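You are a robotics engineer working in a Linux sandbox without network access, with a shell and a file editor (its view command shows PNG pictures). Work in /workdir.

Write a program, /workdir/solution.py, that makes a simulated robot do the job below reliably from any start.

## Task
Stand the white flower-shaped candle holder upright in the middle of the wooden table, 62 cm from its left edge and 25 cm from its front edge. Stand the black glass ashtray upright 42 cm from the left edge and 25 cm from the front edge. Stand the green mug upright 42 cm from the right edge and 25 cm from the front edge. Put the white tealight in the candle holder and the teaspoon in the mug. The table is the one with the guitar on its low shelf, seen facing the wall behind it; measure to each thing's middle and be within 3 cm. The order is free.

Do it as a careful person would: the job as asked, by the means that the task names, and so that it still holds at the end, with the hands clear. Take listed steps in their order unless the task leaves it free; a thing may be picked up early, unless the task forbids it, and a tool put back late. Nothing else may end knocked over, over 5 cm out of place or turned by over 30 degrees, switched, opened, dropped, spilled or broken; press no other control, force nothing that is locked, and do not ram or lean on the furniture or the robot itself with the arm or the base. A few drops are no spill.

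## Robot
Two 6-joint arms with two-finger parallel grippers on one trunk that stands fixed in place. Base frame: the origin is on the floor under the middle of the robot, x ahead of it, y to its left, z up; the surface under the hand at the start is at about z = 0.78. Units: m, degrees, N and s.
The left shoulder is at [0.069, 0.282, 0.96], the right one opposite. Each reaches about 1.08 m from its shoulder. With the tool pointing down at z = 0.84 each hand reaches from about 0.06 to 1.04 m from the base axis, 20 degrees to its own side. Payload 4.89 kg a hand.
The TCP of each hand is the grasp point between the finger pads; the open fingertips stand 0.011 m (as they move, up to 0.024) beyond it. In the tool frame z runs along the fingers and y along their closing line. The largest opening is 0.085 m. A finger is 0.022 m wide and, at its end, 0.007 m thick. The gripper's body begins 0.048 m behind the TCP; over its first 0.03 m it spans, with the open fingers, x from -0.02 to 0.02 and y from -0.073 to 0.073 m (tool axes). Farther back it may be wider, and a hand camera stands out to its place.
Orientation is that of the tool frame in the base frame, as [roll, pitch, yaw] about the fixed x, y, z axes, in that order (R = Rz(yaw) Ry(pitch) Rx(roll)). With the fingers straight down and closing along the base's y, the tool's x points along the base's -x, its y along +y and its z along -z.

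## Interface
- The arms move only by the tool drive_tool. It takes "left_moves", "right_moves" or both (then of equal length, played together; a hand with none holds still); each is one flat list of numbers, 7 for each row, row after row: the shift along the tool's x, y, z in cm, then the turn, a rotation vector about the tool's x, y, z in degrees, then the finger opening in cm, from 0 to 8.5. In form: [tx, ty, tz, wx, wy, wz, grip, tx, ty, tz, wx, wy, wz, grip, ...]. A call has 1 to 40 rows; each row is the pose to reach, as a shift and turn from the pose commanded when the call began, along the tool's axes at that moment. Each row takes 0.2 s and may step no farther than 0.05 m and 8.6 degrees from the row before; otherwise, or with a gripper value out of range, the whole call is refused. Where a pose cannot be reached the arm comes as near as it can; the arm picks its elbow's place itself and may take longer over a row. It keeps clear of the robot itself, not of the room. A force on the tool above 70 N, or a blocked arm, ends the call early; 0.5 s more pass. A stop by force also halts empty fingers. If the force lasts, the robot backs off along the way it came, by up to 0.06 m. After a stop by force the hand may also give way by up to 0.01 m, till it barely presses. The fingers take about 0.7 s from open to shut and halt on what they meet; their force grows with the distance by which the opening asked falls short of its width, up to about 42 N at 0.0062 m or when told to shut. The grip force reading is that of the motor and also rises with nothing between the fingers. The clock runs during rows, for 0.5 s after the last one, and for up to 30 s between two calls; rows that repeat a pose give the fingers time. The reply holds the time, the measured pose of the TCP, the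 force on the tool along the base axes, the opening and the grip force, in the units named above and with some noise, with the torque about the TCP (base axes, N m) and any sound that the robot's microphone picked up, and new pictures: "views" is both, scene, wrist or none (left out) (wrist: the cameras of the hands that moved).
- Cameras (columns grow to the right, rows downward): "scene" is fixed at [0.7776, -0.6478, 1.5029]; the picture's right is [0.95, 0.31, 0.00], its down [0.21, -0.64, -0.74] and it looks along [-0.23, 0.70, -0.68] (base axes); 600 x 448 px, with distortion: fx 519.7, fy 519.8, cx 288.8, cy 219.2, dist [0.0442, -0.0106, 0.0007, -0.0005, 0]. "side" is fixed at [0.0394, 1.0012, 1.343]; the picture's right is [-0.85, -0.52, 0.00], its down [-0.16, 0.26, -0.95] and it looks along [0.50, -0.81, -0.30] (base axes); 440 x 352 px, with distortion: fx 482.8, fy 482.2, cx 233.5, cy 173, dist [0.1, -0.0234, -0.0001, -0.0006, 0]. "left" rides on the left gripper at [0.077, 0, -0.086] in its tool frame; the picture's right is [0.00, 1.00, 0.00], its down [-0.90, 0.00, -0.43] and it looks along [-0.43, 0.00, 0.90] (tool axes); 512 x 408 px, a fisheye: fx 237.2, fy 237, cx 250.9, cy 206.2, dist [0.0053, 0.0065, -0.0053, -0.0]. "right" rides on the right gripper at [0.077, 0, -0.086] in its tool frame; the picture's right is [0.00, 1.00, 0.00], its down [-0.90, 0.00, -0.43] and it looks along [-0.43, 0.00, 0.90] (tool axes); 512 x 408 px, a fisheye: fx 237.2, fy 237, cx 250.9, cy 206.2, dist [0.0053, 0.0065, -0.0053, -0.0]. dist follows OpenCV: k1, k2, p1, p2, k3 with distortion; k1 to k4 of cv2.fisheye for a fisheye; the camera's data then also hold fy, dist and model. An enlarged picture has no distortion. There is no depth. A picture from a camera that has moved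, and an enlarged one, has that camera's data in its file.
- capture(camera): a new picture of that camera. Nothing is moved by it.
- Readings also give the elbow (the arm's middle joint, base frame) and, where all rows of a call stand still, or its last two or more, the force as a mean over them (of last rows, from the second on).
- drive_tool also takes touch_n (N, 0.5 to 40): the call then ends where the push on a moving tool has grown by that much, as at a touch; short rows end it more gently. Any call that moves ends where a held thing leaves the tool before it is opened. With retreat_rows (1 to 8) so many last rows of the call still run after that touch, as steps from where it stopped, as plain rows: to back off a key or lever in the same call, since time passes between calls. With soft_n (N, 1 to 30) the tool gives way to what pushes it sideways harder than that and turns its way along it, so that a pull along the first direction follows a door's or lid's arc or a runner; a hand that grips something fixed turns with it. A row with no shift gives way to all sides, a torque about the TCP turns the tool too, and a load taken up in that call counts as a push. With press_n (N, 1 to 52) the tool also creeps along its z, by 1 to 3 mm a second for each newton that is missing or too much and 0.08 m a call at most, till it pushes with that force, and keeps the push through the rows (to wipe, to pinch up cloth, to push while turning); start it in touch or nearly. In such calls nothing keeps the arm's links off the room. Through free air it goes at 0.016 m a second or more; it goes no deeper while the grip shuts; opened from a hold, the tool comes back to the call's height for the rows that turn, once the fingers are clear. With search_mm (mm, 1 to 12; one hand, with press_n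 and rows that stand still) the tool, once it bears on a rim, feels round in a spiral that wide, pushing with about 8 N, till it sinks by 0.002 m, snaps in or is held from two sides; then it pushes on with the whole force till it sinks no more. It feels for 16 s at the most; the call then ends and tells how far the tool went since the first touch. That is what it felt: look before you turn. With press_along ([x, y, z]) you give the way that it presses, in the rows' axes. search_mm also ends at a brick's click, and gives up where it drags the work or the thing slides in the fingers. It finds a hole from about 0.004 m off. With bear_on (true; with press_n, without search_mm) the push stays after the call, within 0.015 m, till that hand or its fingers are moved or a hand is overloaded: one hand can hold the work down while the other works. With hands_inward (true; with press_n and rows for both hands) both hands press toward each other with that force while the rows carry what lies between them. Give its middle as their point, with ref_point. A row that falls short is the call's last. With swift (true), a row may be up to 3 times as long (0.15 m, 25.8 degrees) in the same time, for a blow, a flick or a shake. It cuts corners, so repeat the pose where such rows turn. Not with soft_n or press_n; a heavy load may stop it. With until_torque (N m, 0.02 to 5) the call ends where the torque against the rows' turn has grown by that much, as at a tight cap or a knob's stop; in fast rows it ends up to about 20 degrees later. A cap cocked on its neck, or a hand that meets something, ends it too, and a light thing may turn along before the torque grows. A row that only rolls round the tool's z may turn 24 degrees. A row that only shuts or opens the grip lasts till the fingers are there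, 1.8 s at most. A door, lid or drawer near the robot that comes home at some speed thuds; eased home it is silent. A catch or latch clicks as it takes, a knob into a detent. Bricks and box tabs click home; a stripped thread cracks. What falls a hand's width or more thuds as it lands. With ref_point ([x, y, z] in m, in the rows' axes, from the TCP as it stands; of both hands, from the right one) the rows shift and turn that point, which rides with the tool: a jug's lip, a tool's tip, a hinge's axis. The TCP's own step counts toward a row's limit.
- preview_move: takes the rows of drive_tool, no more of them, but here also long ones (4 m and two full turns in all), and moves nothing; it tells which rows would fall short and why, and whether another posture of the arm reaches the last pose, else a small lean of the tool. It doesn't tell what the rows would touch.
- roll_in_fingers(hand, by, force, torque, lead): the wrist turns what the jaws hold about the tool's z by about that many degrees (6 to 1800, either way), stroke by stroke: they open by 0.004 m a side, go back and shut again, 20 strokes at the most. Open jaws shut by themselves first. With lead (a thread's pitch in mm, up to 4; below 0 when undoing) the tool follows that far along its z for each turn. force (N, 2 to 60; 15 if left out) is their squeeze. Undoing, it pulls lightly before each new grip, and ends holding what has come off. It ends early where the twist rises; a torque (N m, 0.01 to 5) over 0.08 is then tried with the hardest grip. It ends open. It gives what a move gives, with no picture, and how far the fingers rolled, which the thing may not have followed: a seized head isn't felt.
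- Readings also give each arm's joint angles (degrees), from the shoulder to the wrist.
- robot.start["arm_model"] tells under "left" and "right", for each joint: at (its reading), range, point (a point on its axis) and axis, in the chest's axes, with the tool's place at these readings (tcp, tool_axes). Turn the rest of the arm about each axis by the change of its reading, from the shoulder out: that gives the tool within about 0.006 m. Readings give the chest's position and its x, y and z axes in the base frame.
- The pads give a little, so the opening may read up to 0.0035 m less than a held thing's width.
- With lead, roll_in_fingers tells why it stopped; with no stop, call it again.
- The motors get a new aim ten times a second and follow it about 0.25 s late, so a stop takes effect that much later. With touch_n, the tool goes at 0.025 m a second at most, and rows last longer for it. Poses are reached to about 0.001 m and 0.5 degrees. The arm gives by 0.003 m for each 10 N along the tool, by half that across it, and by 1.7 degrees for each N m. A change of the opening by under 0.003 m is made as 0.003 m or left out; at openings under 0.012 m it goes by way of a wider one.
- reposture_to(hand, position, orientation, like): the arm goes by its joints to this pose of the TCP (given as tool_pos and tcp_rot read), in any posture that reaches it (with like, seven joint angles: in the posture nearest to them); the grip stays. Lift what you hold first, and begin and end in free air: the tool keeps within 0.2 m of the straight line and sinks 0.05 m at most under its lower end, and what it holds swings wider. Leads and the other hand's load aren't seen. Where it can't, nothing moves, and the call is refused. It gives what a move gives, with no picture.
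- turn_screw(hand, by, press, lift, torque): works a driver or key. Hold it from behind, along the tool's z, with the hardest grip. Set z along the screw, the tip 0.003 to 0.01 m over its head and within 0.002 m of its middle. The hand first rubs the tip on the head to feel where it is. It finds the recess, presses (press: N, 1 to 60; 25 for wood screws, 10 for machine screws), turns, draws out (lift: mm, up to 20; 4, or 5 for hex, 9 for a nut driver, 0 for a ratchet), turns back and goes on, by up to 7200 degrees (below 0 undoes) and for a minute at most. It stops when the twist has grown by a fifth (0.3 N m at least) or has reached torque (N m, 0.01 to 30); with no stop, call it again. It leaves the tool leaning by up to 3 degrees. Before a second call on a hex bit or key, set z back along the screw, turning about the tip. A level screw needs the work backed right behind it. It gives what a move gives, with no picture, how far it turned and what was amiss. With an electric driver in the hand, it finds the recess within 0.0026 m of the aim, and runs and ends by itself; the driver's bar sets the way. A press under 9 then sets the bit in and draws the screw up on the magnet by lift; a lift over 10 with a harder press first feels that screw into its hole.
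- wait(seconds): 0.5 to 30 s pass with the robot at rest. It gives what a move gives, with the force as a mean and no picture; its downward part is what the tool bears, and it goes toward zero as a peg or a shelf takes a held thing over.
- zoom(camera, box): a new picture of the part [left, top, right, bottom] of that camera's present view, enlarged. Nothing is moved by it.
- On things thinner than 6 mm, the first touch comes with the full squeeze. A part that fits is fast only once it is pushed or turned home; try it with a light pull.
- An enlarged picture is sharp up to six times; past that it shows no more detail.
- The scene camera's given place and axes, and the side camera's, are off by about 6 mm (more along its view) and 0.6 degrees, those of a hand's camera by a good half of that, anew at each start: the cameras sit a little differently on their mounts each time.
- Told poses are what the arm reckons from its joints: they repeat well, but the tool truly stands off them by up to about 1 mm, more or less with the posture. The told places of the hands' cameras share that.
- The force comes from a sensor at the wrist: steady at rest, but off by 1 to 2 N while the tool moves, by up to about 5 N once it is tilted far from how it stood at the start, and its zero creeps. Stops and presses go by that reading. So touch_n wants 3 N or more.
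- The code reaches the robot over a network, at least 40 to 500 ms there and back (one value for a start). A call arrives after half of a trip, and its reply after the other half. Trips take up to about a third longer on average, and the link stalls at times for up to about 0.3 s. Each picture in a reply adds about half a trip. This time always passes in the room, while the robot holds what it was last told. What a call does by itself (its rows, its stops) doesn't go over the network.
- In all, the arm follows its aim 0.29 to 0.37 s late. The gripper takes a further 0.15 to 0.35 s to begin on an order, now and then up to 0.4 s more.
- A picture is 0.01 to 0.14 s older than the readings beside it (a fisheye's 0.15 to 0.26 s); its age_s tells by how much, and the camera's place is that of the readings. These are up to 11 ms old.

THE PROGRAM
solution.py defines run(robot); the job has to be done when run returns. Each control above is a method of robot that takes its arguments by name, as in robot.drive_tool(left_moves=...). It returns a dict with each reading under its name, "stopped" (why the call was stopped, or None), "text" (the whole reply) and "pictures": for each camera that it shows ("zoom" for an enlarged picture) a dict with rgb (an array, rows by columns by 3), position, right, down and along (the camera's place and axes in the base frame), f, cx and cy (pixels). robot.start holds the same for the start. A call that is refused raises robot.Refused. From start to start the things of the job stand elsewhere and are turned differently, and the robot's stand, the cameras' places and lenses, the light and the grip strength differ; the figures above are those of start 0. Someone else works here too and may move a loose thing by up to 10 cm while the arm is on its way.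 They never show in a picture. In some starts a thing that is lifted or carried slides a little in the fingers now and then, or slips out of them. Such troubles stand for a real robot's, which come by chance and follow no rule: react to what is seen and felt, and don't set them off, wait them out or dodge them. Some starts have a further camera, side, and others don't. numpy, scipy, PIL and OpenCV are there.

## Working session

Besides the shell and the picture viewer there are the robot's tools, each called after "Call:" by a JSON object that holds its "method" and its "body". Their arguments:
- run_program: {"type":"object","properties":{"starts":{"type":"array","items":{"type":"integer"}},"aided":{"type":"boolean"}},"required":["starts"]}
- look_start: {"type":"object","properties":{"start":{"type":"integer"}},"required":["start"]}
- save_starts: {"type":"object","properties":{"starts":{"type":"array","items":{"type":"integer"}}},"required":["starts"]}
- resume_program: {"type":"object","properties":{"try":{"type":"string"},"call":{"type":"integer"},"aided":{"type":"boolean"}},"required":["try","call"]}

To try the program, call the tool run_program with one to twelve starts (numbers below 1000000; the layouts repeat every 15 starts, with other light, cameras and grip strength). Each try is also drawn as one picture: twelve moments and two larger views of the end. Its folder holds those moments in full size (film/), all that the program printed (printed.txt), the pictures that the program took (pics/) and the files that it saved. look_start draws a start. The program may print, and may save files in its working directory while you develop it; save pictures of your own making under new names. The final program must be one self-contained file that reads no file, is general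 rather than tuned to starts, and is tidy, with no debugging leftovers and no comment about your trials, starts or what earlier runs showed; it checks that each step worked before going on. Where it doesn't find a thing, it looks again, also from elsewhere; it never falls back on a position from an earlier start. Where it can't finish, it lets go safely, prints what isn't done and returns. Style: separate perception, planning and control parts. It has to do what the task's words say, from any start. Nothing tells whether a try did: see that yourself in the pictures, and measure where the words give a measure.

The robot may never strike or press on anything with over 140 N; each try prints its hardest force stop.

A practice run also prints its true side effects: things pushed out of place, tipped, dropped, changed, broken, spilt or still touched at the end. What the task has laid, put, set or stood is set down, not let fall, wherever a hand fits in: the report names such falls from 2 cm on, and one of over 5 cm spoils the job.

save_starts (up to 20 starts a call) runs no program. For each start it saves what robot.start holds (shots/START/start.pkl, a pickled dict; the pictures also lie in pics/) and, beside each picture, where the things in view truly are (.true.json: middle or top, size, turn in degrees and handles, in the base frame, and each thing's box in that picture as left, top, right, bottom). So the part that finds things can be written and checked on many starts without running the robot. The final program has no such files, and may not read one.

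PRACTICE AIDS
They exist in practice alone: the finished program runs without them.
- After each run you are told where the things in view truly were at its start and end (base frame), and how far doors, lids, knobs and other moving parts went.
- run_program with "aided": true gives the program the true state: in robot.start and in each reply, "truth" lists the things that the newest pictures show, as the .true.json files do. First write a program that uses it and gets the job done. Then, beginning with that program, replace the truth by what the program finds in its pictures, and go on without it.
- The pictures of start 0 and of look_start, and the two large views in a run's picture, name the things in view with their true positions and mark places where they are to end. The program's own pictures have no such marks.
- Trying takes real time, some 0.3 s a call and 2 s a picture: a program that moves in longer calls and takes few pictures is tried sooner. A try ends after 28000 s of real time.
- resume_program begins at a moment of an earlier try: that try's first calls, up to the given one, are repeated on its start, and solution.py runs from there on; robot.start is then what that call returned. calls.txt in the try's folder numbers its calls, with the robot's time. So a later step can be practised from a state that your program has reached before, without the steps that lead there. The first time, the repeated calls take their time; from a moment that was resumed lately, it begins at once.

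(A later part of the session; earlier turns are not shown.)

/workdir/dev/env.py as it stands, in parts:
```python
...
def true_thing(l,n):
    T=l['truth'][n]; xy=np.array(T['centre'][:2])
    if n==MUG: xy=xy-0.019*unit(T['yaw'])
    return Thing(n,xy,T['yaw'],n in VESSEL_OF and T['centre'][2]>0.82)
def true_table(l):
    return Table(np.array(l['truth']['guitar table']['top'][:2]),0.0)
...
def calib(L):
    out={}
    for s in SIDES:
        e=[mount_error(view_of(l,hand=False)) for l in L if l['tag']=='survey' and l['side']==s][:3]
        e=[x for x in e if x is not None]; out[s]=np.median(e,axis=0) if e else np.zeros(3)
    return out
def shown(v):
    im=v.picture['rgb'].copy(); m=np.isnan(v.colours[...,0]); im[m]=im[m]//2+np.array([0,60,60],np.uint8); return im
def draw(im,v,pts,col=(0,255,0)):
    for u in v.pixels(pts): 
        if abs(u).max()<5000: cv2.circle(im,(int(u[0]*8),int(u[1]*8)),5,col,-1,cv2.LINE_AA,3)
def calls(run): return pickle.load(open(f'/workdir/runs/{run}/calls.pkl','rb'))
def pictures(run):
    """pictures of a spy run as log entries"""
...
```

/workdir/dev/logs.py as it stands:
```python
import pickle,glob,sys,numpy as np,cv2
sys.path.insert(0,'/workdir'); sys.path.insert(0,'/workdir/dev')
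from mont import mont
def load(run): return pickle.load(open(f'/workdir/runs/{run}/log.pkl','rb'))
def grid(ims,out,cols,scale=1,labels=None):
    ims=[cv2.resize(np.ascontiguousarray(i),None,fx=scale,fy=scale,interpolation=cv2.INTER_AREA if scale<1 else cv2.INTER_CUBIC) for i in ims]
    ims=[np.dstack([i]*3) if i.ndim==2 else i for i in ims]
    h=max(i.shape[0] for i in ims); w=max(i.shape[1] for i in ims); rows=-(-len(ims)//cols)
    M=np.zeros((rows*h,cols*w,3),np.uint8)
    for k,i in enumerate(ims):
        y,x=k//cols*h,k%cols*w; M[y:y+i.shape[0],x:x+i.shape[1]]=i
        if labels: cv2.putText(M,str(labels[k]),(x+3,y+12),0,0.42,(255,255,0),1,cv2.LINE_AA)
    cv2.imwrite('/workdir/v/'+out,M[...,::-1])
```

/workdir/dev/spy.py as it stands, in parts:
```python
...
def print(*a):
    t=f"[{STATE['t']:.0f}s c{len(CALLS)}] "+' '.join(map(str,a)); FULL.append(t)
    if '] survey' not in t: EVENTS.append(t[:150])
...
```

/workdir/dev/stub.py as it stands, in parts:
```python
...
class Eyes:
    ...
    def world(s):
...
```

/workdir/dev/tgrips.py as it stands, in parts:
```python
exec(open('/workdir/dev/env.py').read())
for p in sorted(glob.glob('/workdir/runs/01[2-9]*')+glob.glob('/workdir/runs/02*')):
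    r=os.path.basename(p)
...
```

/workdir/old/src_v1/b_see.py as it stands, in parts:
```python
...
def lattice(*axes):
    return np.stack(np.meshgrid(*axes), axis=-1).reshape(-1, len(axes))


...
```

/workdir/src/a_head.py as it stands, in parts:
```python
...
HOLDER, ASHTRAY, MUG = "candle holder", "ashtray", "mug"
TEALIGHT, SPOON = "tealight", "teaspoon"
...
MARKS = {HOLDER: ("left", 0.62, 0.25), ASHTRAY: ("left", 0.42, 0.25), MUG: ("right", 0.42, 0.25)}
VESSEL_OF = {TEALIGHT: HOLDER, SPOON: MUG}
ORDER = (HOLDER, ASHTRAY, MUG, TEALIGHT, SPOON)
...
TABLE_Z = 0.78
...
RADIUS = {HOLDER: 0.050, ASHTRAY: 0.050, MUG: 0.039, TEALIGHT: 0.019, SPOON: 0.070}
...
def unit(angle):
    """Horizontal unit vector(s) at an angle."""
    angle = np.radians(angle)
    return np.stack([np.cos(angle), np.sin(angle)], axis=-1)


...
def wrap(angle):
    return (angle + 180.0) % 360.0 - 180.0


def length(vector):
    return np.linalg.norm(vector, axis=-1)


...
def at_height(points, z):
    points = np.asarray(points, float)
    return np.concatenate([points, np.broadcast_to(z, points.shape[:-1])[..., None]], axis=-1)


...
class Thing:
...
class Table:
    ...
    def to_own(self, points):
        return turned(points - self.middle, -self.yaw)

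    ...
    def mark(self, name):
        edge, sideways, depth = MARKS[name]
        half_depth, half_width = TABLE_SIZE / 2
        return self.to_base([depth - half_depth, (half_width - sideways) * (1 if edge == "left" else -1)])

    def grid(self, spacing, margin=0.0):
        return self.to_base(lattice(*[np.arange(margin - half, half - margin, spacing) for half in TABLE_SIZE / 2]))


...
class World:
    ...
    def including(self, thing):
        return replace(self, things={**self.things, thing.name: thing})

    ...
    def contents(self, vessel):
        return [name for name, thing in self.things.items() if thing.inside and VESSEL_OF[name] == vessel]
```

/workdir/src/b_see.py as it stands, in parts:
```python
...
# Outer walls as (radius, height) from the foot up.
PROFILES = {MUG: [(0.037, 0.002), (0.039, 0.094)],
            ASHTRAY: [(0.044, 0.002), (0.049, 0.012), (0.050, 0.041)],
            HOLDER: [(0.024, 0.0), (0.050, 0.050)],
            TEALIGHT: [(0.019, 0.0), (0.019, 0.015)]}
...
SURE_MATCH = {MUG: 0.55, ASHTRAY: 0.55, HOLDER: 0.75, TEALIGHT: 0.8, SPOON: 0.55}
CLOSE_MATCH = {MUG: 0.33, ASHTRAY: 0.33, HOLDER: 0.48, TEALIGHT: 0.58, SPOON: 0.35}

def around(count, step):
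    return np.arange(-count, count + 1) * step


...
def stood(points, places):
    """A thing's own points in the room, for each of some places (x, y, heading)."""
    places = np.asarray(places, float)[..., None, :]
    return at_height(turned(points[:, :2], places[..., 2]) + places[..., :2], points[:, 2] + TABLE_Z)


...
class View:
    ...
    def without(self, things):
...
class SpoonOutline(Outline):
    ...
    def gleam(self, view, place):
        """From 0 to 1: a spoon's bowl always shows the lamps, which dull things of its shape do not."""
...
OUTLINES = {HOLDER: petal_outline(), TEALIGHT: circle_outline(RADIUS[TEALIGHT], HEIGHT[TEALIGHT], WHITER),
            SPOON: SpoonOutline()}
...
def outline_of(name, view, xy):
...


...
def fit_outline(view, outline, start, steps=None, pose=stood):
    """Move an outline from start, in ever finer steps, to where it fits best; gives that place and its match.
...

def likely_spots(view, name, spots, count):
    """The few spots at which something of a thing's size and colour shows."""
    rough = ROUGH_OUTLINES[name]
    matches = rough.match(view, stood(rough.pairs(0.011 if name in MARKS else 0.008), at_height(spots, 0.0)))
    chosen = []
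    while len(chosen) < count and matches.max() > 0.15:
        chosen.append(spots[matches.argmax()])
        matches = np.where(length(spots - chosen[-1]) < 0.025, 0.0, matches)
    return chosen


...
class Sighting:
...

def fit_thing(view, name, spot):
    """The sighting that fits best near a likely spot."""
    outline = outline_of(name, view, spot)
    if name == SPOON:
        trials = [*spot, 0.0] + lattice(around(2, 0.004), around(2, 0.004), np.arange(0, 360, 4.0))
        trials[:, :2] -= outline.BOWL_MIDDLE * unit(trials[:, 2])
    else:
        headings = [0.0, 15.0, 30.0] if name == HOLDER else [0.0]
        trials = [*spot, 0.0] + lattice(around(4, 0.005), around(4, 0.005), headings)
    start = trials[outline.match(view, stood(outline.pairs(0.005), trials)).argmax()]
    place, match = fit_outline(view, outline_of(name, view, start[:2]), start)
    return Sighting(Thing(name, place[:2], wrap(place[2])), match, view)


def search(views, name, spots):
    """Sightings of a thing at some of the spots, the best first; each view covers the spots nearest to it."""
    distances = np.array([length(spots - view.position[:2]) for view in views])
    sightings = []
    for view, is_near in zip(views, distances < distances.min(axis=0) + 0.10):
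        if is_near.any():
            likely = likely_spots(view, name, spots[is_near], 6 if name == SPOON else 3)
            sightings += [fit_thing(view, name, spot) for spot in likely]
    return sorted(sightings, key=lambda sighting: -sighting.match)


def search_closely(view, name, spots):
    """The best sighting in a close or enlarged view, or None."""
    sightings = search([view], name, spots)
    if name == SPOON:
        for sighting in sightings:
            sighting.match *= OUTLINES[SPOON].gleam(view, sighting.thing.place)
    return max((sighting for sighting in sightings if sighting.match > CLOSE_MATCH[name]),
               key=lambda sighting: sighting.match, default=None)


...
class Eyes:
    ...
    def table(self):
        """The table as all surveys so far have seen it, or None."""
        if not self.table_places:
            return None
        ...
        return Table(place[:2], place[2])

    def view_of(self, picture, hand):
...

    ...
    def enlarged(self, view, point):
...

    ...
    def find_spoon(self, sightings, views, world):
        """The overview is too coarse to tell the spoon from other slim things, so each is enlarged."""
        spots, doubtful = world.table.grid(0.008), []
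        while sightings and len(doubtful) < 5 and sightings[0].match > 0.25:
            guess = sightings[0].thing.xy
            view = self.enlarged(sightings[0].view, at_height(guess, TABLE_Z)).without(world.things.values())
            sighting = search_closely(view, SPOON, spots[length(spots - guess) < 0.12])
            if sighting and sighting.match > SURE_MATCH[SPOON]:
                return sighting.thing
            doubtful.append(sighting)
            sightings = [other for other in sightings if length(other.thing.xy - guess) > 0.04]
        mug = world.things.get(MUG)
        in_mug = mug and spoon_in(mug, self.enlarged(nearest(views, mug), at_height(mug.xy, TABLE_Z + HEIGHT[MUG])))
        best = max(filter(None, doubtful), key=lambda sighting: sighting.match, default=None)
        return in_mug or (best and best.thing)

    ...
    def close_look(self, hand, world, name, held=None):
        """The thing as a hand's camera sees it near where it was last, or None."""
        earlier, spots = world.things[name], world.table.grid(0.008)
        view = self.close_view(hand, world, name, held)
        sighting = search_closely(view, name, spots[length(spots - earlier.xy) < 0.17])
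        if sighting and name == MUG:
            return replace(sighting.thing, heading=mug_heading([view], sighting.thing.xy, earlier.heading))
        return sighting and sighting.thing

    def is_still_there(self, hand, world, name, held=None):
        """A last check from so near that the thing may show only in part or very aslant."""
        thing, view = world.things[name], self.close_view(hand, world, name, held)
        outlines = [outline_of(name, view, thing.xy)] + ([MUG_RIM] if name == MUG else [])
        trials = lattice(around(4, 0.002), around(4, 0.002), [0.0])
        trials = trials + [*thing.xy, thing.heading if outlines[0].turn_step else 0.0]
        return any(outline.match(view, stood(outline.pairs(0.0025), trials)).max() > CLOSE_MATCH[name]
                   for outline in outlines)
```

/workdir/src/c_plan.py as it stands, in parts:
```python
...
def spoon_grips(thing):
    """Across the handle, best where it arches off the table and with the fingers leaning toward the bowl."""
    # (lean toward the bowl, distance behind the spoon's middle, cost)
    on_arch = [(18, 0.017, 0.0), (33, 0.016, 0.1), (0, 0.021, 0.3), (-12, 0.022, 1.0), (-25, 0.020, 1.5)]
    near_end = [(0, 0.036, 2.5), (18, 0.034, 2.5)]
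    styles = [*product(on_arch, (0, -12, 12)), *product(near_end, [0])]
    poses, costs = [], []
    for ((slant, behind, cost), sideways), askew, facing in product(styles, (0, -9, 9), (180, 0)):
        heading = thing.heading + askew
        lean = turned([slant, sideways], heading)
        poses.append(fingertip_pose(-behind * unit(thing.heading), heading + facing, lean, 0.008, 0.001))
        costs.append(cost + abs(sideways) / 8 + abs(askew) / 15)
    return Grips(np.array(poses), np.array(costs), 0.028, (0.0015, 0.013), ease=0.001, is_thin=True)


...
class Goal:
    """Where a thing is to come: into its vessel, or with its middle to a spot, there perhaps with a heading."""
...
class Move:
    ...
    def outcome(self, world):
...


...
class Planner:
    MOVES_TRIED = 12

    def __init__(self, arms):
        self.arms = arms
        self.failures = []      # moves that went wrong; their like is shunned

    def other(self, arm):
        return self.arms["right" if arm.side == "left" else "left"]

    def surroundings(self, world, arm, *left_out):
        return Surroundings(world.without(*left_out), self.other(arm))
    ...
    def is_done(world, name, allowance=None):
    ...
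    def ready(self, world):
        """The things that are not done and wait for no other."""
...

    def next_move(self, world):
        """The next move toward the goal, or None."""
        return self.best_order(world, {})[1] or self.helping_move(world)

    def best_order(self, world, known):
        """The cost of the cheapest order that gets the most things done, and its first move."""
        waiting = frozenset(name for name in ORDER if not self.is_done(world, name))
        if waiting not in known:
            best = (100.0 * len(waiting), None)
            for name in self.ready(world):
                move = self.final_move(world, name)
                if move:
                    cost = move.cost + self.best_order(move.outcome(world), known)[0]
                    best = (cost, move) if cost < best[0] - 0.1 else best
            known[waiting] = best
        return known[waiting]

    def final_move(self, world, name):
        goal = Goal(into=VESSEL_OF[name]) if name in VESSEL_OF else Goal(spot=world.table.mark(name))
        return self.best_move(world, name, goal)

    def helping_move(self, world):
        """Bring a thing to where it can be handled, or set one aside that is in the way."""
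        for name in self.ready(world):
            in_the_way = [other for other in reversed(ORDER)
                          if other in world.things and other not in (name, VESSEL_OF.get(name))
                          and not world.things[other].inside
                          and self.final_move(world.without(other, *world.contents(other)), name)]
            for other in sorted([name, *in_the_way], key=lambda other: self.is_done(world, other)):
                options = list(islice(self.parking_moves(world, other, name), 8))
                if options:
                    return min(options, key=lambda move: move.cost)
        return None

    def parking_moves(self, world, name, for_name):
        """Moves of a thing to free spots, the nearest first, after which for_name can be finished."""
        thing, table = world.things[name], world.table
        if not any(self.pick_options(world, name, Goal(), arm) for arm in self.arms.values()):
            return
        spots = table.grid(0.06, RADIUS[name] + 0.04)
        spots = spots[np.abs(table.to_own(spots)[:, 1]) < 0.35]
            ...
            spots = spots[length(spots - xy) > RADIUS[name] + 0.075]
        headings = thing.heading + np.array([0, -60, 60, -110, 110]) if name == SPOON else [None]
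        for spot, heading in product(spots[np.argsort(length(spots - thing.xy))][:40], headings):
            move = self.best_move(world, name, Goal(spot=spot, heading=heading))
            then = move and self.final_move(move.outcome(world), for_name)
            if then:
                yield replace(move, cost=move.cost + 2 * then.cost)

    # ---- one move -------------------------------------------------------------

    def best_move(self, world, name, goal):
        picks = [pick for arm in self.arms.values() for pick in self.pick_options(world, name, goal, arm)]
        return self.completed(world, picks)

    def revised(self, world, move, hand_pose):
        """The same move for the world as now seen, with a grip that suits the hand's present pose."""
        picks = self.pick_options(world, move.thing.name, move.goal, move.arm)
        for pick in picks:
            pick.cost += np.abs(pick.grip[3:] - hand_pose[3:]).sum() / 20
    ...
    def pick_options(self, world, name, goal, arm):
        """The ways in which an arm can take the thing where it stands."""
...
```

```bash
cd /workdir && cp -r src src_run014 && python3 - <<'E'
import re
p='src/b_see.py'; s=open(p).read()
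s=s.replace('''def fit_thing(view, name, spot):
    """The sighting that fits best near a likely spot."""
''','''def outline_place(outline, thing):
    return np.array([*thing.xy, thing.heading if outline.turn_step else 0.0])


def refit(view, thing):
    """The sighting that fits best right where a thing is thought to be."""
    outline = outline_of(thing.name, view, thing.xy)
    place, match = fit_outline(view, outline, outline_place(outline, thing))
    return Sighting(Thing(thing.name, place[:2], wrap(place[2])), match, view)


def fit_thing(view, name, spot):
    """The sighting that fits best near a likely spot."""
''')
s=s.replace('''    place, match = fit_outline(view, outline_of(name, view, start[:2]), start)
    return Sighting(Thing(name, place[:2], wrap(place[2])), match, view)
''','''    return refit(view, Thing(name, start[:2], start[2]))
''')
s=s.replace('''            likely = likely_spots(view, name, spots[is_near], 6 if name == SPOON else 3)
            sightings += [fit_thing(view, name, spot) for spot in likely]
''','''            sightings += [fit_thing(view, name, spot) for spot in likely_spots(view, name, spots[is_near])]
''')
s=s.replace("def likely_spots(view, name, spots, count):","def likely_spots(view, name, spots, count=6):")
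s=s.replace('''def search_closely(view, name, spots):
    """The best sighting in a close or enlarged view, or None."""
    sightings = search([view], name, spots)
    if name == SPOON:
''','''def search_closely(view, expected, spots):
    """The best sighting of an expected thing in a close or enlarged view, or None."""
    name = expected.name
    sightings = [refit(view, expected), *search([view], name, spots)]
    if name == SPOON:
''')
s=s.replace('''            guess = sightings[0].thing.xy
            view = self.enlarged(sightings[0].view, at_height(guess, TABLE_Z)).without(world.things.values())
            sighting = search_closely(view, SPOON, spots[length(spots - guess) < 0.12])
''','''            guess = sightings[0].thing
            view = self.enlarged(sightings[0].view, at_height(guess.xy, TABLE_Z)).without(world.things.values())
            sighting = search_closely(view, guess, spots[length(spots - guess.xy) < 0.12])
''')
s=s.replace("if length(other.thing.xy - guess) > 0.04]","if length(other.thing.xy - guess.xy) > 0.04]")
s=s.replace("search_closely(view, name, spots[length(spots - earlier.xy) < 0.17])","search_closely(view, earlier, spots[length(spots - earlier.xy) < 0.17])")
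s=s.replace('''        trials = lattice(around(4, 0.002), around(4, 0.002), [0.0])
        trials = trials + [*thing.xy, thing.heading if outlines[0].turn_step else 0.0]
''','''        trials = outline_place(outlines[0], thing) + lattice(around(4, 0.002), around(4, 0.002), [0.0])
''')
open(p,'w').write(s)
E
cat > dev/tclose2.py <<'E'
exec(open('/workdir/dev/env.py').read())
from multiprocessing import Pool
def one(run):
    L=pictures(run); out=[]
    if not L or not L[0]['truth']: return out
    err=calib(L)
    for l in L:
        if l['tag'] in('carry','hover') and l['name']:
            n=l['name']; T={k:true_thing(l,k) for k in ORDER}
            held={HOLDER:TEALIGHT,MUG:SPOON}[n] if l['tag']=='carry' else None
            w=World(true_table(l),T); v=view_of(l,err[l['side']]).without(w.without(n,held).things.values())
            spots=w.table.grid(0.008); spots=spots[length(spots-T[n].xy)<0.17]
            S=search([v],n,spots)
            if n==SPOON:
                for s in S: s.match*=OUTLINES[SPOON].gleam(v,s.thing.place)
            good=[s.match for s in S if length(s.thing.xy-T[n].xy)<0.008]; bad=[s.match for s in S if length(s.thing.xy-T[n].xy)>=0.012]
            # a wrong expectation, as after a move by someone else
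            rng=np.random.default_rng(l['i'])
            for k in range(6):
                s=refit(v,replace(T[n],xy=T[n].xy+rng.uniform(.02,.1)*unit(rng.uniform(0,360))))
                if n==SPOON: s.match*=OUTLINES[SPOON].gleam(v,s.thing.place)
                if length(s.thing.xy-T[n].xy)>=0.012: bad.append(s.match)
            out.append((n,l['tag'],run,l['i'],max(good,default=0),max(bad,default=0)))
    return out
runs=[os.path.basename(p) for p in sorted(glob.glob('/workdir/runs/01[2-9]*')+glob.glob('/workdir/runs/02*')) if os.path.exists(p+'/calls.pkl')]
with Pool(4) as P: R=sum(P.map(one,runs),[])
for n in ORDER:
    for tag in('hover','carry'):
        X=[r for r in R if r[0]==n and r[1]==tag]
        if X:
            print(n,tag,len(X),'thr',CLOSE_MATCH[n]); print('   lowest true',[(r[2],r[3],round(r[4],2)) for r in sorted(X,key=lambda r:r[4])[:4]]); print('   highest false',[(r[2],r[3],round(r[5],2),round(r[4],2)) for r in sorted(X,key=lambda r:-r[5])[:4]])
E
nproc; time python3 dev/tclose2.py
```

```text
2
candle holder hover 27 thr 0.48
   lowest true [('014_start32', 8, 0.94), ('013_start28', 10, 0.99), ('013_start30', 8, 0.99), ('014_start35', 57, 1.0)]
   highest false [('013_start29', 55, 0.52, 1.0), ('012_start21', 27, 0.47, 1.0), ('014_start36', 8, 0.46, 1.0), ('014_start33', 67, 0.4, 1.0)]
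candle holder carry 26 thr 0.48
   lowest true [('012_start27', 142, 0.52), ('014_start40', 169, 0.52), ('013_start30', 73, 0.55), ('014_start40', 145, 0.59)]
   highest false [('014_start33', 98, 0.33, 0.85), ('014_start42', 104, 0.33, 0.73), ('014_start40', 169, 0.32, 0.52), ('013_start28', 75, 0.32, 0.7)]
ashtray hover 28 thr 0.33
   lowest true [('014_start31', 26, 0.47), ('014_start35', 105, 0.48), ('013_start30', 26, 0.49), ('014_start35', 103, 0.51)]
   highest false [('013_start25', 96, 0.54, 0.57), ('014_start40', 115, 0.5, 0.56), ('014_start34', 74, 0.47, 0.56), ('013_start30', 26, 0.44, 0.49)]
mug hover 29 thr 0.33
   lowest true [('013_start30', 45, 0.46), ('014_start32', 46, 0.46), ('014_start39', 9, 0.51), ('013_start22', 8, 0.53)]
   highest false [('013_start26', 79, 0.31, 0.74), ('013_start25', 9, 0.29, 0.63), ('014_start40', 8, 0.29, 0.62), ('014_start37', 8, 0.26, 0.53)]
mug carry 36 thr 0.33
   lowest true [('012_start22', 380, 0.58), ('012_start22', 250, 0.59), ('012_start27', 50, 0.59), ('014_start38', 137, 0.59)]
   highest false [('012_start22', 114, 0.27, 0.76), ('012_start22', 407, 0.26, 0.82), ('013_start26', 109, 0.26, 0.78), ('012_start22', 223, 0.25, 0.84)]
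tealight hover 30 thr 0.58
   lowest true [('014_start38', 84, 0.95), ('014_start42', 94, 0.97), ('012_start21', 64, 0.97), ('013_start23', 65, 0.98)]
   highest false [('014_start35', 78, 0.52, 0.99), ('013_start24', 109, 0.45, 0.99), ('014_start36', 62, 0.42, 0.98), ('014_start31', 44, 0.39, 0.99)]
teaspoon hover 59 thr 0.35
   lowest true [('012_start22', 497, 0.45), ('012_start22', 469, 0.46), ('012_start22', 191, 0.5), ('012_start21', 87, 0.52)]
   highest false [('012_start22', 424, 0.54, 0.68), ('014_start33', 26, 0.46, 0.79), ('012_start22', 451, 0.46, 0.66), ('014_start32', 88, 0.45, 0.7)]
real	0m10.315s
user	0m17.264s
sys	0m2.390s
```

```bash
cd /workdir && cat > dev/tash.py <<'E'
exec(open('/workdir/dev/env.py').read())
ims=[];labs=[]
for run,i in [('013_start25',96),('014_start40',115),('014_start34',74),('013_start30',26),('014_start31',26),('014_start35',105)]:
    L=pictures(run); err=calib(L); l=[l for l in L if l['i']==i][0]; n=ASHTRAY
    T={k:true_thing(l,k) for k in ORDER}
    w=World(true_table(l),T); v=view_of(l,err[l['side']]).without(w.without(n).things.values())
    spots=w.table.grid(0.008); spots=spots[length(spots-T[n].xy)<0.17]
    S=search([v],n,spots)
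    rng=np.random.default_rng(l['i'])
    for k in range(6): S.append(refit(v,replace(T[n],xy=T[n].xy+rng.uniform(.02,.1)*unit(rng.uniform(0,360)))))
    S.sort(key=lambda s:-s.match)
    print(run,i,[(np.round((s.thing.xy-T[n].xy)*1000).tolist(),round(s.match,2)) for s in S[:6]])
    im=shown(v)
    bad=[s for s in S if length(s.thing.xy-T[n].xy)>=0.012][0]
    draw(im,v,stood(outline_of(n,v,T[n].xy).points,[*T[n].xy,0]))
    draw(im,v,stood(outline_of(n,v,bad.thing.xy).points,[*bad.thing.xy,0]),(255,0,0))
    ims.append(im); labs.append(f'{run} {i}')
grid(ims,'ash.png',3,1.0,labs)
E
python3 dev/tash.py
```

```text
013_start25 96 [([-1.0, 2.0], 0.57), ([15.0, 5.0], 0.54), ([-1.0, 2.0], 0.53), ([58.0, -14.0], 0.23), ([74.0, 17.0], 0.23), ([71.0, 20.0], 0.22)]
014_start40 115 [([-2.0, 3.0], 0.56), ([-3.0, 1.0], 0.54), ([14.0, 8.0], 0.5), ([11.0, 10.0], 0.41), ([-17.0, 4.0], 0.26), ([52.0, -8.0], 0.25)]
014_start34 74 [([1.0, 2.0], 0.56), ([1.0, 2.0], 0.53), ([1.0, 2.0], 0.53), ([14.0, -9.0], 0.47), ([60.0, -19.0], 0.21), ([1.0, 58.0], 0.18)]
013_start30 26 [([0.0, 3.0], 0.49), ([-2.0, 1.0], 0.48), ([-2.0, 1.0], 0.48), ([-2.0, -1.0], 0.46), ([12.0, -9.0], 0.44), ([75.0, -19.0], 0.19)]
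014_start31 26 [([-2.0, 2.0], 0.47), ([-3.0, 1.0], 0.46), ([-2.0, -10.0], 0.4), ([15.0, 4.0], 0.38), ([79.0, -21.0], 0.21), ([17.0, 55.0], 0.18)]
014_start35 105 [([1.0, 1.0], 0.48), ([1.0, 1.0], 0.48), ([1.0, 1.0], 0.45), ([-12.0, -1.0], 0.38), ([59.0, -30.0], 0.26), ([81.0, -5.0], 0.2)]
```

View /workdir/v/ash.png

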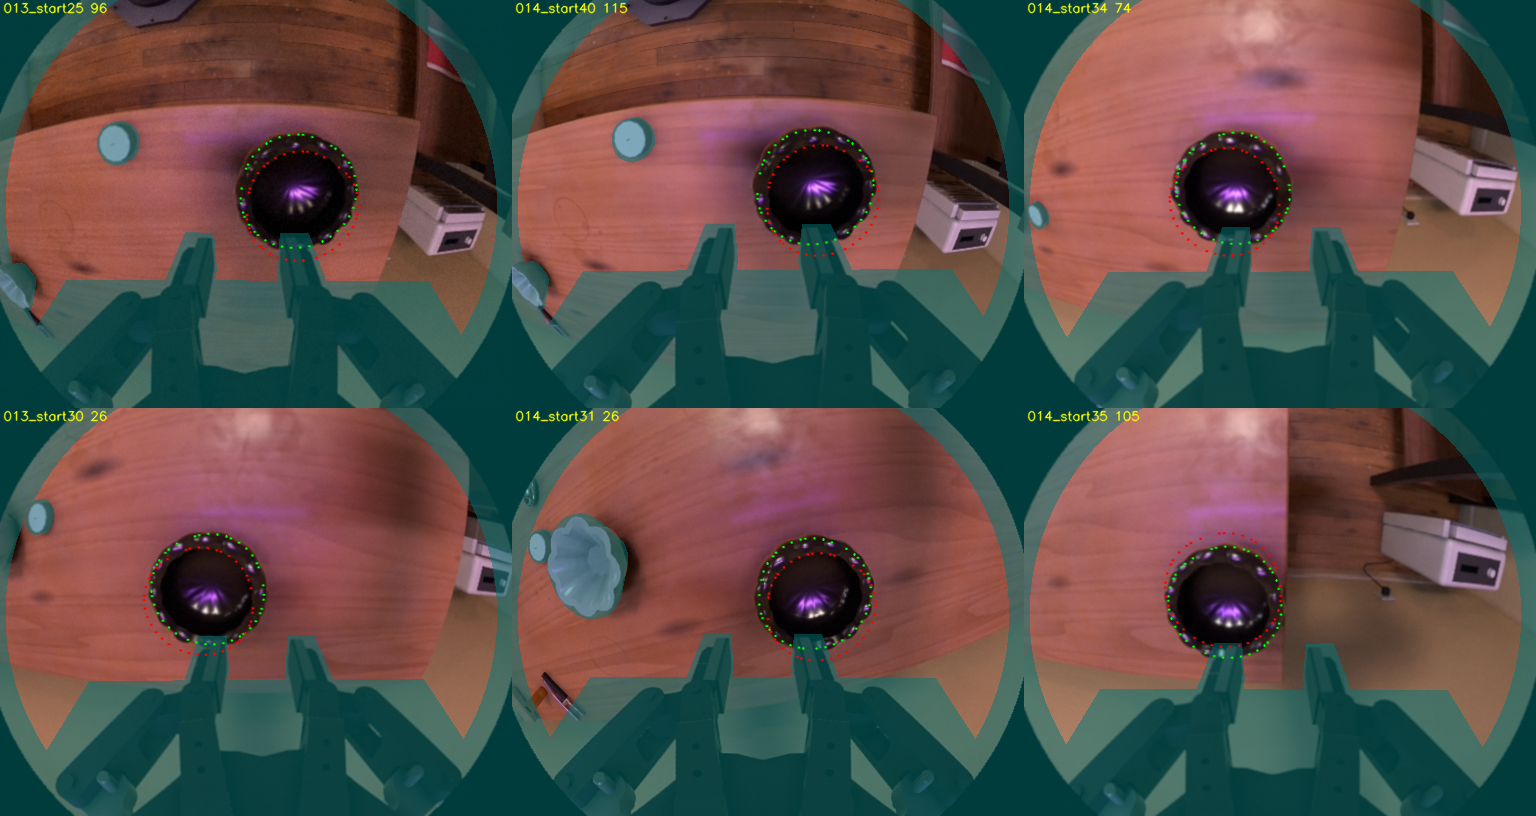

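```bash
cd /workdir && cat > dev/tash2.py <<'E'
exec(open('/workdir/dev/env.py').read())
runs=[os.path.basename(p) for p in sorted(glob.glob('/workdir/runs/01[3-9]*')) if os.path.exists(p+'/calls.pkl')]
D={ASHTRAY:[],MUG:[]}
for run in runs:
    L=pictures(run); err=calib(L)
    for l in L:
        for n in D:
            T={k:true_thing(l,k) for k in ORDER} if all(k in l['truth'] for k in ORDER) else None
            if not T: continue
            if (l['tag'] in('hover','runup','carry','dip') and l['name']==n) or (l['tag']=='survey' and l['i']<8 and length(l['pose'][:2]-T[n].xy)<0.33):
                w=World(true_table(l),T); D[n].append((l['tag'],view_of(l,err[l['side']]).without(w.without(n,SPOON).things.values()),T[n]))
def ev(n,prof):
    PROFILES[n]=prof; out={}
    for tag,v,t in D[n]:
        s=refit(v,t); bad=0
        if tag=='hover':
            for a in range(0,360,45):
                b=refit(v,replace(t,xy=t.xy+0.02*unit(a)))
                if length(b.thing.xy-t.xy)>0.008: bad=max(bad,b.match)
        out.setdefault(tag,[]).append((s.match,length(s.thing.xy-t.xy)*1000,s.match-bad))
    print(n,prof); 
    for k,x in out.items(): x=np.array(x); print('    ',k,len(x),'match mean %.2f min %.2f err mean %.1f max %.1f margin min %.2f'%(x[:,0].mean(),x[:,0].min(),x[:,1].mean(),x[:,1].max(),x[:,2].min()))
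for prof in ([(0.044,0.002),(0.049,0.012),(0.050,0.041)],[(0.044,0.002),(0.049,0.012),(0.0515,0.041)],[(0.044,0.002),(0.049,0.012),(0.0525,0.041)],[(0.044,0.002),(0.051,0.012),(0.0525,0.039)],[(0.044,0.002),(0.049,0.012),(0.051,0.045)],[(0.044,0.002),(0.049,0.012),(0.0535,0.041)]): ev(ASHTRAY,prof)
for prof in ([(0.037,0.002),(0.039,0.094)],[(0.037,0.002),(0.040,0.094)],[(0.038,0.002),(0.041,0.094)],[(0.039,0.002),(0.040,0.094)]): ev(MUG,prof)
E
time python3 dev/tash2.py; grep -h -A3 ashtray shots/0/*scene*.true.json shots/0/pics/*scene*.true.json 2>/dev/null | head -20
```

```text
ashtray [(0.044, 0.002), (0.049, 0.012), (0.05, 0.041)]
     survey 19 match mean 0.77 min 0.73 err mean 4.5 max 11.8 margin min 0.73
     hover 24 match mean 0.54 min 0.43 err mean 2.5 max 4.4 margin min -0.01
     runup 23 match mean 0.50 min 0.27 err mean 4.1 max 17.5 margin min 0.27
ashtray [(0.044, 0.002), (0.049, 0.012), (0.0515, 0.041)]
     survey 19 match mean 0.80 min 0.75 err mean 2.9 max 5.0 margin min 0.75
     hover 24 match mean 0.71 min 0.58 err mean 1.4 max 3.0 margin min 0.12
     runup 23 match mean 0.59 min 0.29 err mean 3.0 max 17.0 margin min 0.29
ashtray [(0.044, 0.002), (0.049, 0.012), (0.0525, 0.041)]
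     survey 19 match mean 0.80 min 0.75 err mean 2.9 max 5.2 margin min 0.75
     hover 24 match mean 0.81 min 0.73 err mean 1.1 max 2.6 margin min 0.32
     runup 23 match mean 0.68 min 0.24 err mean 2.4 max 16.9 margin min 0.24
ashtray [(0.044, 0.002), (0.051, 0.012), (0.0525, 0.039)]
     survey 19 match mean 0.80 min 0.74 err mean 3.6 max 9.8 margin min 0.74
     hover 24 match mean 0.79 min 0.71 err mean 1.5 max 3.7 margin min 0.26
     runup 23 match mean 0.60 min 0.22 err mean 4.0 max 17.0 margin min 0.22
ashtray [(0.044, 0.002), (0.049, 0.012), (0.051, 0.045)]
     survey 19 match mean 0.80 min 0.74 err mean 3.1 max 5.7 margin min 0.74
     hover 24 match mean 0.79 min 0.70 err mean 1.9 max 2.7 margin min 0.27
     runup 23 match mean 0.62 min 0.28 err mean 2.8 max 12.6 margin min 0.28
ashtray [(0.044, 0.002), (0.049, 0.012), (0.0535, 0.041)]
     survey 19 match mean 0.80 min 0.72 err mean 3.0 max 5.4 margin min 0.72
     hover 24 match mean 0.73 min 0.58 err mean 1.0 max 2.4 margin min 0.18
     runup 23 match mean 0.62 min 0.20 err mean 1.8 max 11.7 margin min 0.20
mug [(0.037, 0.002), (0.039, 0.094)]
     survey 24 match mean 0.78 min 0.63 err mean 2.9 max 8.9 margin min 0.63
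     hover 24 match mean 0.57 min 0.45 err mean 1.9 max 5.4 margin min 0.21
     runup 21 match mean 0.57 min 0.42 err mean 2.8 max 19.7 margin min 0.42
     carry 20 match mean 0.69 min 0.57 err mean 2.9 max 5.2 margin min 0.57
     dip 20 match mean 0.58 min 0.47 err mean 2.0 max 3.6 margin min 0.47
mug [(0.037, 0.002), (0.04, 0.094)]
     survey 24 match mean 0.79 min 0.63 err mean 3.1 max 8.6 margin min 0.63
     hover 24 match mean 0.65 min 0.58 err mean 2.7 max 5.7 margin min 0.33
     runup 21 match mean 0.66 min 0.57 err mean 3.3 max 19.9 margin min 0.57
     carry 20 match mean 0.75 min 0.63 err mean 2.7 max 4.9 margin min 0.63
     dip 20 match mean 0.63 min 0.49 err mean 2.2 max 3.6 margin min 0.49
mug [(0.038, 0.002), (0.041, 0.094)]
     survey 24 match mean 0.78 min 0.63 err mean 3.5 max 7.9 margin min 0.63
     hover 24 match mean 0.60 min 0.53 err mean 2.8 max 7.0 margin min 0.32
     runup 21 match mean 0.58 min 0.50 err mean 3.5 max 19.9 margin min 0.50
     carry 20 match mean 0.69 min 0.59 err mean 2.5 max 4.4 margin min 0.59
     dip 20 match mean 0.57 min 0.45 err mean 2.5 max 4.3 margin min 0.45
mug [(0.039, 0.002), (0.04, 0.094)]
     survey 24 match mean 0.76 min 0.61 err mean 3.1 max 9.0 margin min 0.61
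     hover 24 match mean 0.58 min 0.53 err mean 2.4 max 5.7 margin min 0.29
     runup 21 match mean 0.58 min 0.51 err mean 3.1 max 20.0 margin min 0.51
     carry 20 match mean 0.70 min 0.55 err mean 3.0 max 4.9 margin min 0.55
     dip 20 match mean 0.59 min 0.49 err mean 1.8 max 3.1 margin min 0.49
{"time_s": 0.0, "things": [{"name": "tealight holder", "centre": [0.551, 0.185, 0.805], "size": [0.086, 0.082, 0.05], "yaw": -86.0, "tilt": 0, "foot_top_z": [0.78, 0.83], "box": [288, 166, 335, 206]}, {"name": "guitar table", "top": [0.74, -0.05, 0.78], "size": [1.21, 0.46], "yaw": -90.0}, {"name": "glass ashtray", "centre": [0.831, 0.261, 0.802], "size": [0.101, 0.096, 0.045], "yaw": -152.0, "tilt": 0, "foot_top_z": [0.78, 0.825], "box": [423, 172, 478, 218]}, {"name": "mug", "centre": [0.653, -0.26, 0.827], "size": [0.116, 0.078, 0.095], "yaw": -90.0, "tilt": 0, "foot_top_z": [0.78, 0.875], "handles": [[0.653, -0.314, 0.835]], "box": [268, 324, 324, 412]}, {"name": "unlit tealight", "centre": [0.735, 0.044, 0.787], "size": [0.038, 0.037, 0.015], "yaw": -110.0, "tilt": 0, "foot_top_z": [0.78, 0.795], "box": [373, 252, 394, 272]}, {"name": "teaspoon", "centre": [0.613, -0.125, 0.787], "size": [0.14, 0.029, 0.014], "yaw": -7.0, "tilt": 0, "foot_top_z": [0.78, 0.794], "handles": [[0.594, -0.123, 0.787]], "box": [257, 302, 333, 331]}]}
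real	0m6.438s
user	0m6.045s
sys	0m0.590s
```

```bash
cd /workdir && sed -i 's/PROFILES = {MUG: \[(0.037, 0.002), (0.039, 0.094)\],/PROFILES = {MUG: [(0.037, 0.002), (0.040, 0.094)],/; s/ASHTRAY: \[(0.044, 0.002), (0.049, 0.012), (0.050, 0.041)\],/ASHTRAY: [(0.044, 0.002), (0.049, 0.012), (0.0525, 0.041)],/' src/b_see.py && grep -n -A3 '^PROFILES' src/b_see.py && cat dev/tstill.py && python3 dev/tstill.py; python3 dev/tclose2.py
```

```text
15:PROFILES = {MUG: [(0.037, 0.002), (0.040, 0.094)],
16-            ASHTRAY: [(0.044, 0.002), (0.049, 0.012), (0.0525, 0.041)],
17-            HOLDER: [(0.024, 0.0), (0.050, 0.050)],
18-            TEALIGHT: [(0.019, 0.0), (0.019, 0.015)]}
exec(open('/workdir/dev/env.py').read())
from collections import defaultdict
R=defaultdict(list); rng=np.random.default_rng(0)
for r,L in every_log():
    C=calib(L); prev=None
    for l in L:
        if l['tag']=='hover': prev=l
        if l['tag'] not in('runup','dip') or l['name'] in(None,'None'): continue
        n=l['name']; T=true_thing(l,n)
        if l['tag']=='runup' and length(true_thing(prev,n).xy-T.xy)>0.01: continue
        v=view_of(l,C[l['side']]).without([true_thing(l,o) for o in ORDER if o!=n and not(l['tag']=='dip' and o==SPOON)])
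        if n==HOLDER: T.heading=fit_thing(v,n,T.xy).thing.heading
        def fits(xy):
            O=[outline_of(n,v,xy)]+[MUG_RIM]*(n==MUG)
            tr=[*xy,T.heading*(n!=MUG and n!=ASHTRAY)]+lattice(around(4,0.002),around(4,0.002),[0.0])
            return max(o.match(v,stood(o.pairs(float(sys.argv[1])),tr)).max() for o in O)
        a=fits(T.xy+0.003*unit(rng.uniform(0,360))); b=[fits(T.xy+rng.uniform(0.04,0.08)*unit(w)) for w in range(0,360,45)]
        R[l['tag'],n].append([a,*b])
        if a<NEAR_MATCH[n]+0.05: print(r,l.get('i'),n,round(a,2))
for k,a in R.items():
    a=np.array(a); print(k,len(a),'true',np.round(np.percentile(a[:,0],[0,10,50]),2),'false',np.round(np.percentile(a[:,1:],[50,90,97,100]),2))
candle holder hover 27 thr 0.48
   lowest true [('014_start32', 8, 0.94), ('013_start28', 10, 0.99), ('013_start30', 8, 0.99), ('014_start35', 57, 1.0)]
   highest false [('013_start29', 55, 0.52, 1.0), ('012_start21', 27, 0.47, 1.0), ('014_start36', 8, 0.46, 1.0), ('014_start33', 67, 0.4, 1.0)]
candle holder carry 26 thr 0.48
   lowest true [('012_start27', 142, 0.52), ('014_start40', 169, 0.52), ('013_start30', 73, 0.55), ('014_start40', 145, 0.59)]
   highest false [('014_start33', 98, 0.33, 0.85), ('014_start42', 104, 0.33, 0.73), ('014_start40', 169, 0.32, 0.52), ('013_start28', 75, 0.32, 0.7)]
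ashtray hover 28 thr 0.33
   lowest true [('014_start35', 105, 0.73), ('014_start42', 73, 0.74), ('014_start35', 103, 0.75), ('014_start37', 116, 0.77)]
   highest false [('013_start25', 96, 0.52, 0.85), ('014_start40', 115, 0.47, 0.86), ('014_start34', 74, 0.42, 0.82), ('013_start29', 113, 0.4, 0.79)]
mug hover 29 thr 0.33
   lowest true [('012_start27', 21, 0.58), ('013_start30', 45, 0.59), ('014_start31', 66, 0.6), ('012_start27', 9, 0.61)]
   highest false [('013_start25', 9, 0.31, 0.69), ('013_start26', 79, 0.31, 0.77), ('014_start40', 8, 0.29, 0.7), ('013_start28', 47, 0.25, 0.72)]
mug carry 36 thr 0.33
   lowest true [('012_start27', 50, 0.64), ('014_start38', 137, 0.64), ('014_start34', 36, 0.66), ('014_start32', 98, 0.67)]
   highest false [('012_start22', 223, 0.26, 0.86), ('013_start26', 109, 0.26, 0.79), ('012_start22', 407, 0.24, 0.84), ('014_start37', 36, 0.24, 0.82)]
tealight hover 30 thr 0.58
   lowest true [('014_start38', 84, 0.95), ('014_start42', 94, 0.97), ('012_start21', 64, 0.97), ('013_start23', 65, 0.98)]
   highest false [('014_start35', 78, 0.52, 0.99), ('013_start24', 109, 0.45, 0.99), ('014_start36', 62, 0.42, 0.98), ('014_start31', 44, 0.39, 0.99)]
teaspoon hover 59 thr 0.35
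   lowest true [('012_start22', 497, 0.45), ('012_start22', 469, 0.46), ('012_start22', 191, 0.5), ('012_start21', 87, 0.52)]
   highest false [('012_start22', 424, 0.54, 0.68), ('014_start33', 26, 0.46, 0.79), ('012_start22', 451, 0.46, 0.66), ('014_start32', 88, 0.45, 0.7)]Traceback (most recent call last):
  File "/workdir/dev/tstill.py", line 17, in <module>
    a=fits(T.xy+0.003*unit(rng.uniform(0,360))); b=[fits(T.xy+rng.uniform(0.04,0.08)*unit(w)) for w in range(0,360,45)]
  File "/workdir/dev/tstill.py", line 16, in fits
    return max(o.match(v,stood(o.pairs(float(sys.argv[1])),tr)).max() for o in O)
  File "/workdir/dev/tstill.py", line 16, in <genexpr>
    return max(o.match(v,stood(o.pairs(float(sys.argv[1])),tr)).max() for o in O)
                                             ~~~~~~~~^^^
IndexError: list index out of range
```

```bash
cd /workdir && sed -i 's/NEAR_MATCH/CLOSE_MATCH/' dev/tstill.py && python3 dev/tstill.py 0.0025
```

```text
('runup', 'mug') 34 true [0.74 0.79 0.84] false [0.09 0.18 0.24 0.37]
('runup', 'teaspoon') 72 true [0.43 0.56 0.77] false [0.07 0.22 0.29 0.43]
('runup', 'candle holder') 36 true [0.96 1.   1.  ] false [0.13 0.21 0.24 0.29]
('runup', 'ashtray') 33 true [0.7  0.78 0.84] false [0.16 0.23 0.26 0.32]
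('runup', 'tealight') 40 true [0.89 0.93 0.99] false [0.1  0.21 0.31 0.43]
('dip', 'mug') 36 true [0.54 0.67 0.76] false [0.14 0.24 0.29 0.41]
```

```bash
cd /workdir && cat dev/tplan.py dev/tmoved.py && python3 - <<'E'
p='src/b_see.py'; s=open(p).read()
s=s.replace("CLOSE_MATCH = {MUG: 0.33, ASHTRAY: 0.33, HOLDER: 0.48, TEALIGHT: 0.58, SPOON: 0.35}","CLOSE_MATCH = {MUG: 0.4, ASHTRAY: 0.45, HOLDER: 0.42, TEALIGHT: 0.58, SPOON: 0.35}")
open(p,'w').write(s)
p='src/c_plan.py'; s=open(p).read()
s=s.replace("costs.append(cost + abs(sideways) / 8 + abs(askew) / 15)","costs.append(cost + abs(sideways) / 3 + abs(askew) / 15)")
old=s[s.index('    def next_move(self, world):'):s.index('    # ---- one move -------------------------------------------------------------\n\n    def best_move')]
new='''    def next_move(self, world):
        """The next move toward the goal, or None."""
        cost, moves = self.best_order(world, {})
        if moves and not self.is_done(world, SPOON) and {SPOON, MUG} <= world.things.keys():
            is_easy = any(move.thing.name == SPOON and move.cost < self.AWKWARD for move in moves)
            parking = None if is_easy else self.best_parking(world, SPOON, SPOON)
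            if parking and parking.cost + 1.0 + self.best_order(parking.outcome(world), {})[0] < cost:
                return parking
        return moves[0] if moves else self.helping_move(world)

    def best_order(self, world, known):
        """The cost and the moves of the cheapest order that gets the most things done."""
        waiting = frozenset(name for name in ORDER if not self.is_done(world, name))
        if waiting not in known:
            best = (100.0 * len(waiting), [])
            for name in self.ready(world):
                move = self.final_move(world, name)
                if move:
                    cost, rest = self.best_order(move.outcome(world), known)
                    if move.cost + cost < best[0] - 0.1:
                        best = (move.cost + cost, [move, *rest])
            known[waiting] = best
        return known[waiting]

    def final_move(self, world, name):
        """The move that brings a thing to its mark, or into its vessel once that stands on its own."""
        if name in MARKS:
            return self.best_move(world, name, Goal(spot=world.table.mark(name)))
        vessel = VESSEL_OF[name]
        if not self.is_done(world, vessel):
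            world = world.including(replace(world.things[vessel], xy=world.table.mark(vessel)))
        return self.best_move(world, name, Goal(into=vessel))

    def helping_move(self, world):
        """Bring a thing to where it can be handled, or set one aside that is in the way."""
        for name in self.ready(world):
            in_the_way = [other for other in reversed(ORDER)
                          if other in world.things and other not in (name, VESSEL_OF.get(name))
                          and not world.things[other].inside
                          and self.final_move(world.without(other, *world.contents(other)), name)]
            for other in sorted([name, *in_the_way], key=lambda other: self.is_done(world, other)):
                parking = self.best_parking(world, other, name)
                if parking:
                    return parking
        return None

    def best_parking(self, world, name, for_name):
        """The best move of a thing to a free spot nearby after which for_name can be finished, or None."""
        pairs = ((move, self.final_move(move.outcome(world), for_name)) for move in self.parking_moves(world, name))
        costed = [(move.cost + 3 * then.cost, move) for move, then in islice(filter(all, pairs), 8)]
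        return min(costed, key=lambda pair: pair[0])[1] if costed else None

    def parking_moves(self, world, name):
        """Moves of a thing to spots that are clear of the other things' marks, the nearest first."""
        thing, table = world.things[name], world.table
        if not any(self.pick_options(world, name, Goal(), arm) for arm in self.arms.values()):
            return
        spots = table.grid(0.06, RADIUS[name] + 0.04)
        spots = spots[np.abs(table.to_own(spots)[:, 1]) < 0.35]
        for xy in [table.mark(vessel) for vessel in MARKS if vessel != name] + list(world.clutter[:, :2]):
            spots = spots[length(spots - xy) > RADIUS[name] + 0.075]
        headings = thing.heading + np.array([0, -60, 60, -110, 110]) if name == SPOON else [None]
        for spot, heading in product(spots[np.argsort(length(spots - thing.xy))][:40], headings):
            move = self.best_move(world, name, Goal(spot=spot, heading=heading))
            if move:
                yield move

'''
s=s.replace(old,new)
s=s.replace("    MOVES_TRIED = 12\n","    MOVES_TRIED = 12\n    AWKWARD = 2.5       # if the spoon's move would cost more, it is better laid elsewhere while there is room\n")
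s=s.replace("costed = [(move.cost + 3 * then.cost","costed = [(move.cost + 2 * then.cost")
open(p,'w').write(s)
E
```

```text
import pickle,json,glob,sys,time
exec(open('/workdir/dev/env.py').read())
NAMES={'tealight holder':HOLDER,'glass ashtray':ASHTRAY,'mug':MUG,'unlit tealight':TEALIGHT,'teaspoon':SPOON}
def world_of(i):
    T={}
    for f in glob.glob(f'/workdir/shots/{i}/pics/*.true.json'):
        for t in json.load(open(f))['things']: T[t['name']]=t
    c=T['guitar table']['top']; w=World(Table(np.array(c[:2]),0.0))
    for k,n in NAMES.items():
        xy=np.array(T[k]['centre'][:2]); 
        if n==MUG: xy=xy-0.019*unit(T[k]['yaw'])
        w.things[n]=Thing(n,xy,T[k]['yaw'])
    w.clutter=np.array([[c[0]+0.14,c[1]-0.25,0.80,0.02],[c[0]+0.18,c[1]-0.25,0.79,0.02],[c[0]+0.16,c[1]-0.33,0.85,0.02]])
    return w
def simulate(P,w):
    out=[]
    for k in range(10):
        t=time.time(); m=P.next_move(w)
        if m is None: break
        path=m.path; park='*' if m.goal.spot is not None and (m.thing.name not in MARKS or length(m.goal.spot-w.table.mark(m.thing.name))>1e-6) else ''
        out.append(f"{park}{m.thing.name[:3]}:{m.arm.side[0]} c{m.cost:.1f} y{m.grip[3]:.0f} l{length(m.grip[4:]):.0f} t{m.turn:.0f} h{(path[:,2].max()-m.pick_pose[2])*100:.0f} {time.time()-t:.0f}s")
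        w=m.outcome(w)
    return all(P.is_done(w,n) for n in ORDER),out
def planner(i):
    s=pickle.load(open(f'/workdir/shots/{i}/start.pkl','rb')); return Planner({k:Arm(k,s) for k in SIDES})
if __name__=='__main__':
  for i in range(15):
    ok,out=simulate(planner(i),world_of(i)); print(i,ok,' | '.join(out))
import os
os.environ['OMP_NUM_THREADS']='1'; os.environ['OPENBLAS_NUM_THREADS']='1'
exec(open('/workdir/dev/tplan.py').read().split("if __name__")[0])
def free(w,t):
    if w.table.margin(t.posts[:,:2]).min()<0.02: return False
    P=np.vstack([w.clutter]+[o.posts for n,o in w.things.items() if n!=t.name])
    return (length(t.posts[:,None,:2]-P[:,:2])-t.posts[:,None,3]-P[:,3]).min()>0.002
def trial(seed):
    rng=np.random.default_rng(seed); i=seed%15; P=planner(i); w=world_of(i); out=[]
    victims=set(rng.choice(ORDER,2,replace=False)); slips=set(rng.choice(ORDER,1)); longest=0
    for k in range(16):
        t0=time.process_time(); m=P.next_move(w); longest=max(longest,time.process_time()-t0)
        if m is None: break
        n=m.thing.name; t=None
        if n in victims:
            victims.discard(n)
            for _ in range(50):
                t=replace(m.thing,xy=m.thing.xy+rng.uniform(0.05,0.1)*unit(rng.uniform(0,360)),heading=m.thing.heading+rng.uniform(-15,15))
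                if free(w,t): break
            else: t=None
        elif n in slips:
            slips.discard(n)
            for _ in range(50):
                f=rng.uniform(); p=m.path[int(f*len(m.path))]
                t=replace(m.thing,xy=p[:2]-turned(m.grip[:2],f*m.turn)+rng.normal(0,0.012,2),heading=m.thing.heading+f*m.turn+rng.normal(0,25 if n==SPOON else 5))
                if free(w,t): break
            else: t=None
        if t: w=w.including(t); out.append('!'+n[:5]); continue
        park='*' if m.goal.spot is not None and (n not in MARKS or length(m.goal.spot-w.table.mark(n))>1e-6) else ''
        out.append(f"{park}{n[:5]}:{m.arm.side[0]}{m.cost:.1f}"); w=m.outcome(w)
    ok=all(P.is_done(w,n) for n in ORDER)
    print(seed,i,'ok' if ok else 'FAIL',f'{longest:.0f}s',' '.join(out),'' if ok else {n[:5]:(np.round(t.xy,3).tolist(),round(t.heading)) for n,t in w.things.items() if not P.is_done(w,n)},flush=True)
    if not ok: pickle.dump((i,w.table.__dict__,{n:t.__dict__ for n,t in w.things.items()},w.clutter),open(f'/tmp/fail{seed}.pkl','wb'))
if __name__=='__main__':
    for seed in range(int(sys.argv[1]),int(sys.argv[2])): trial(seed)
```

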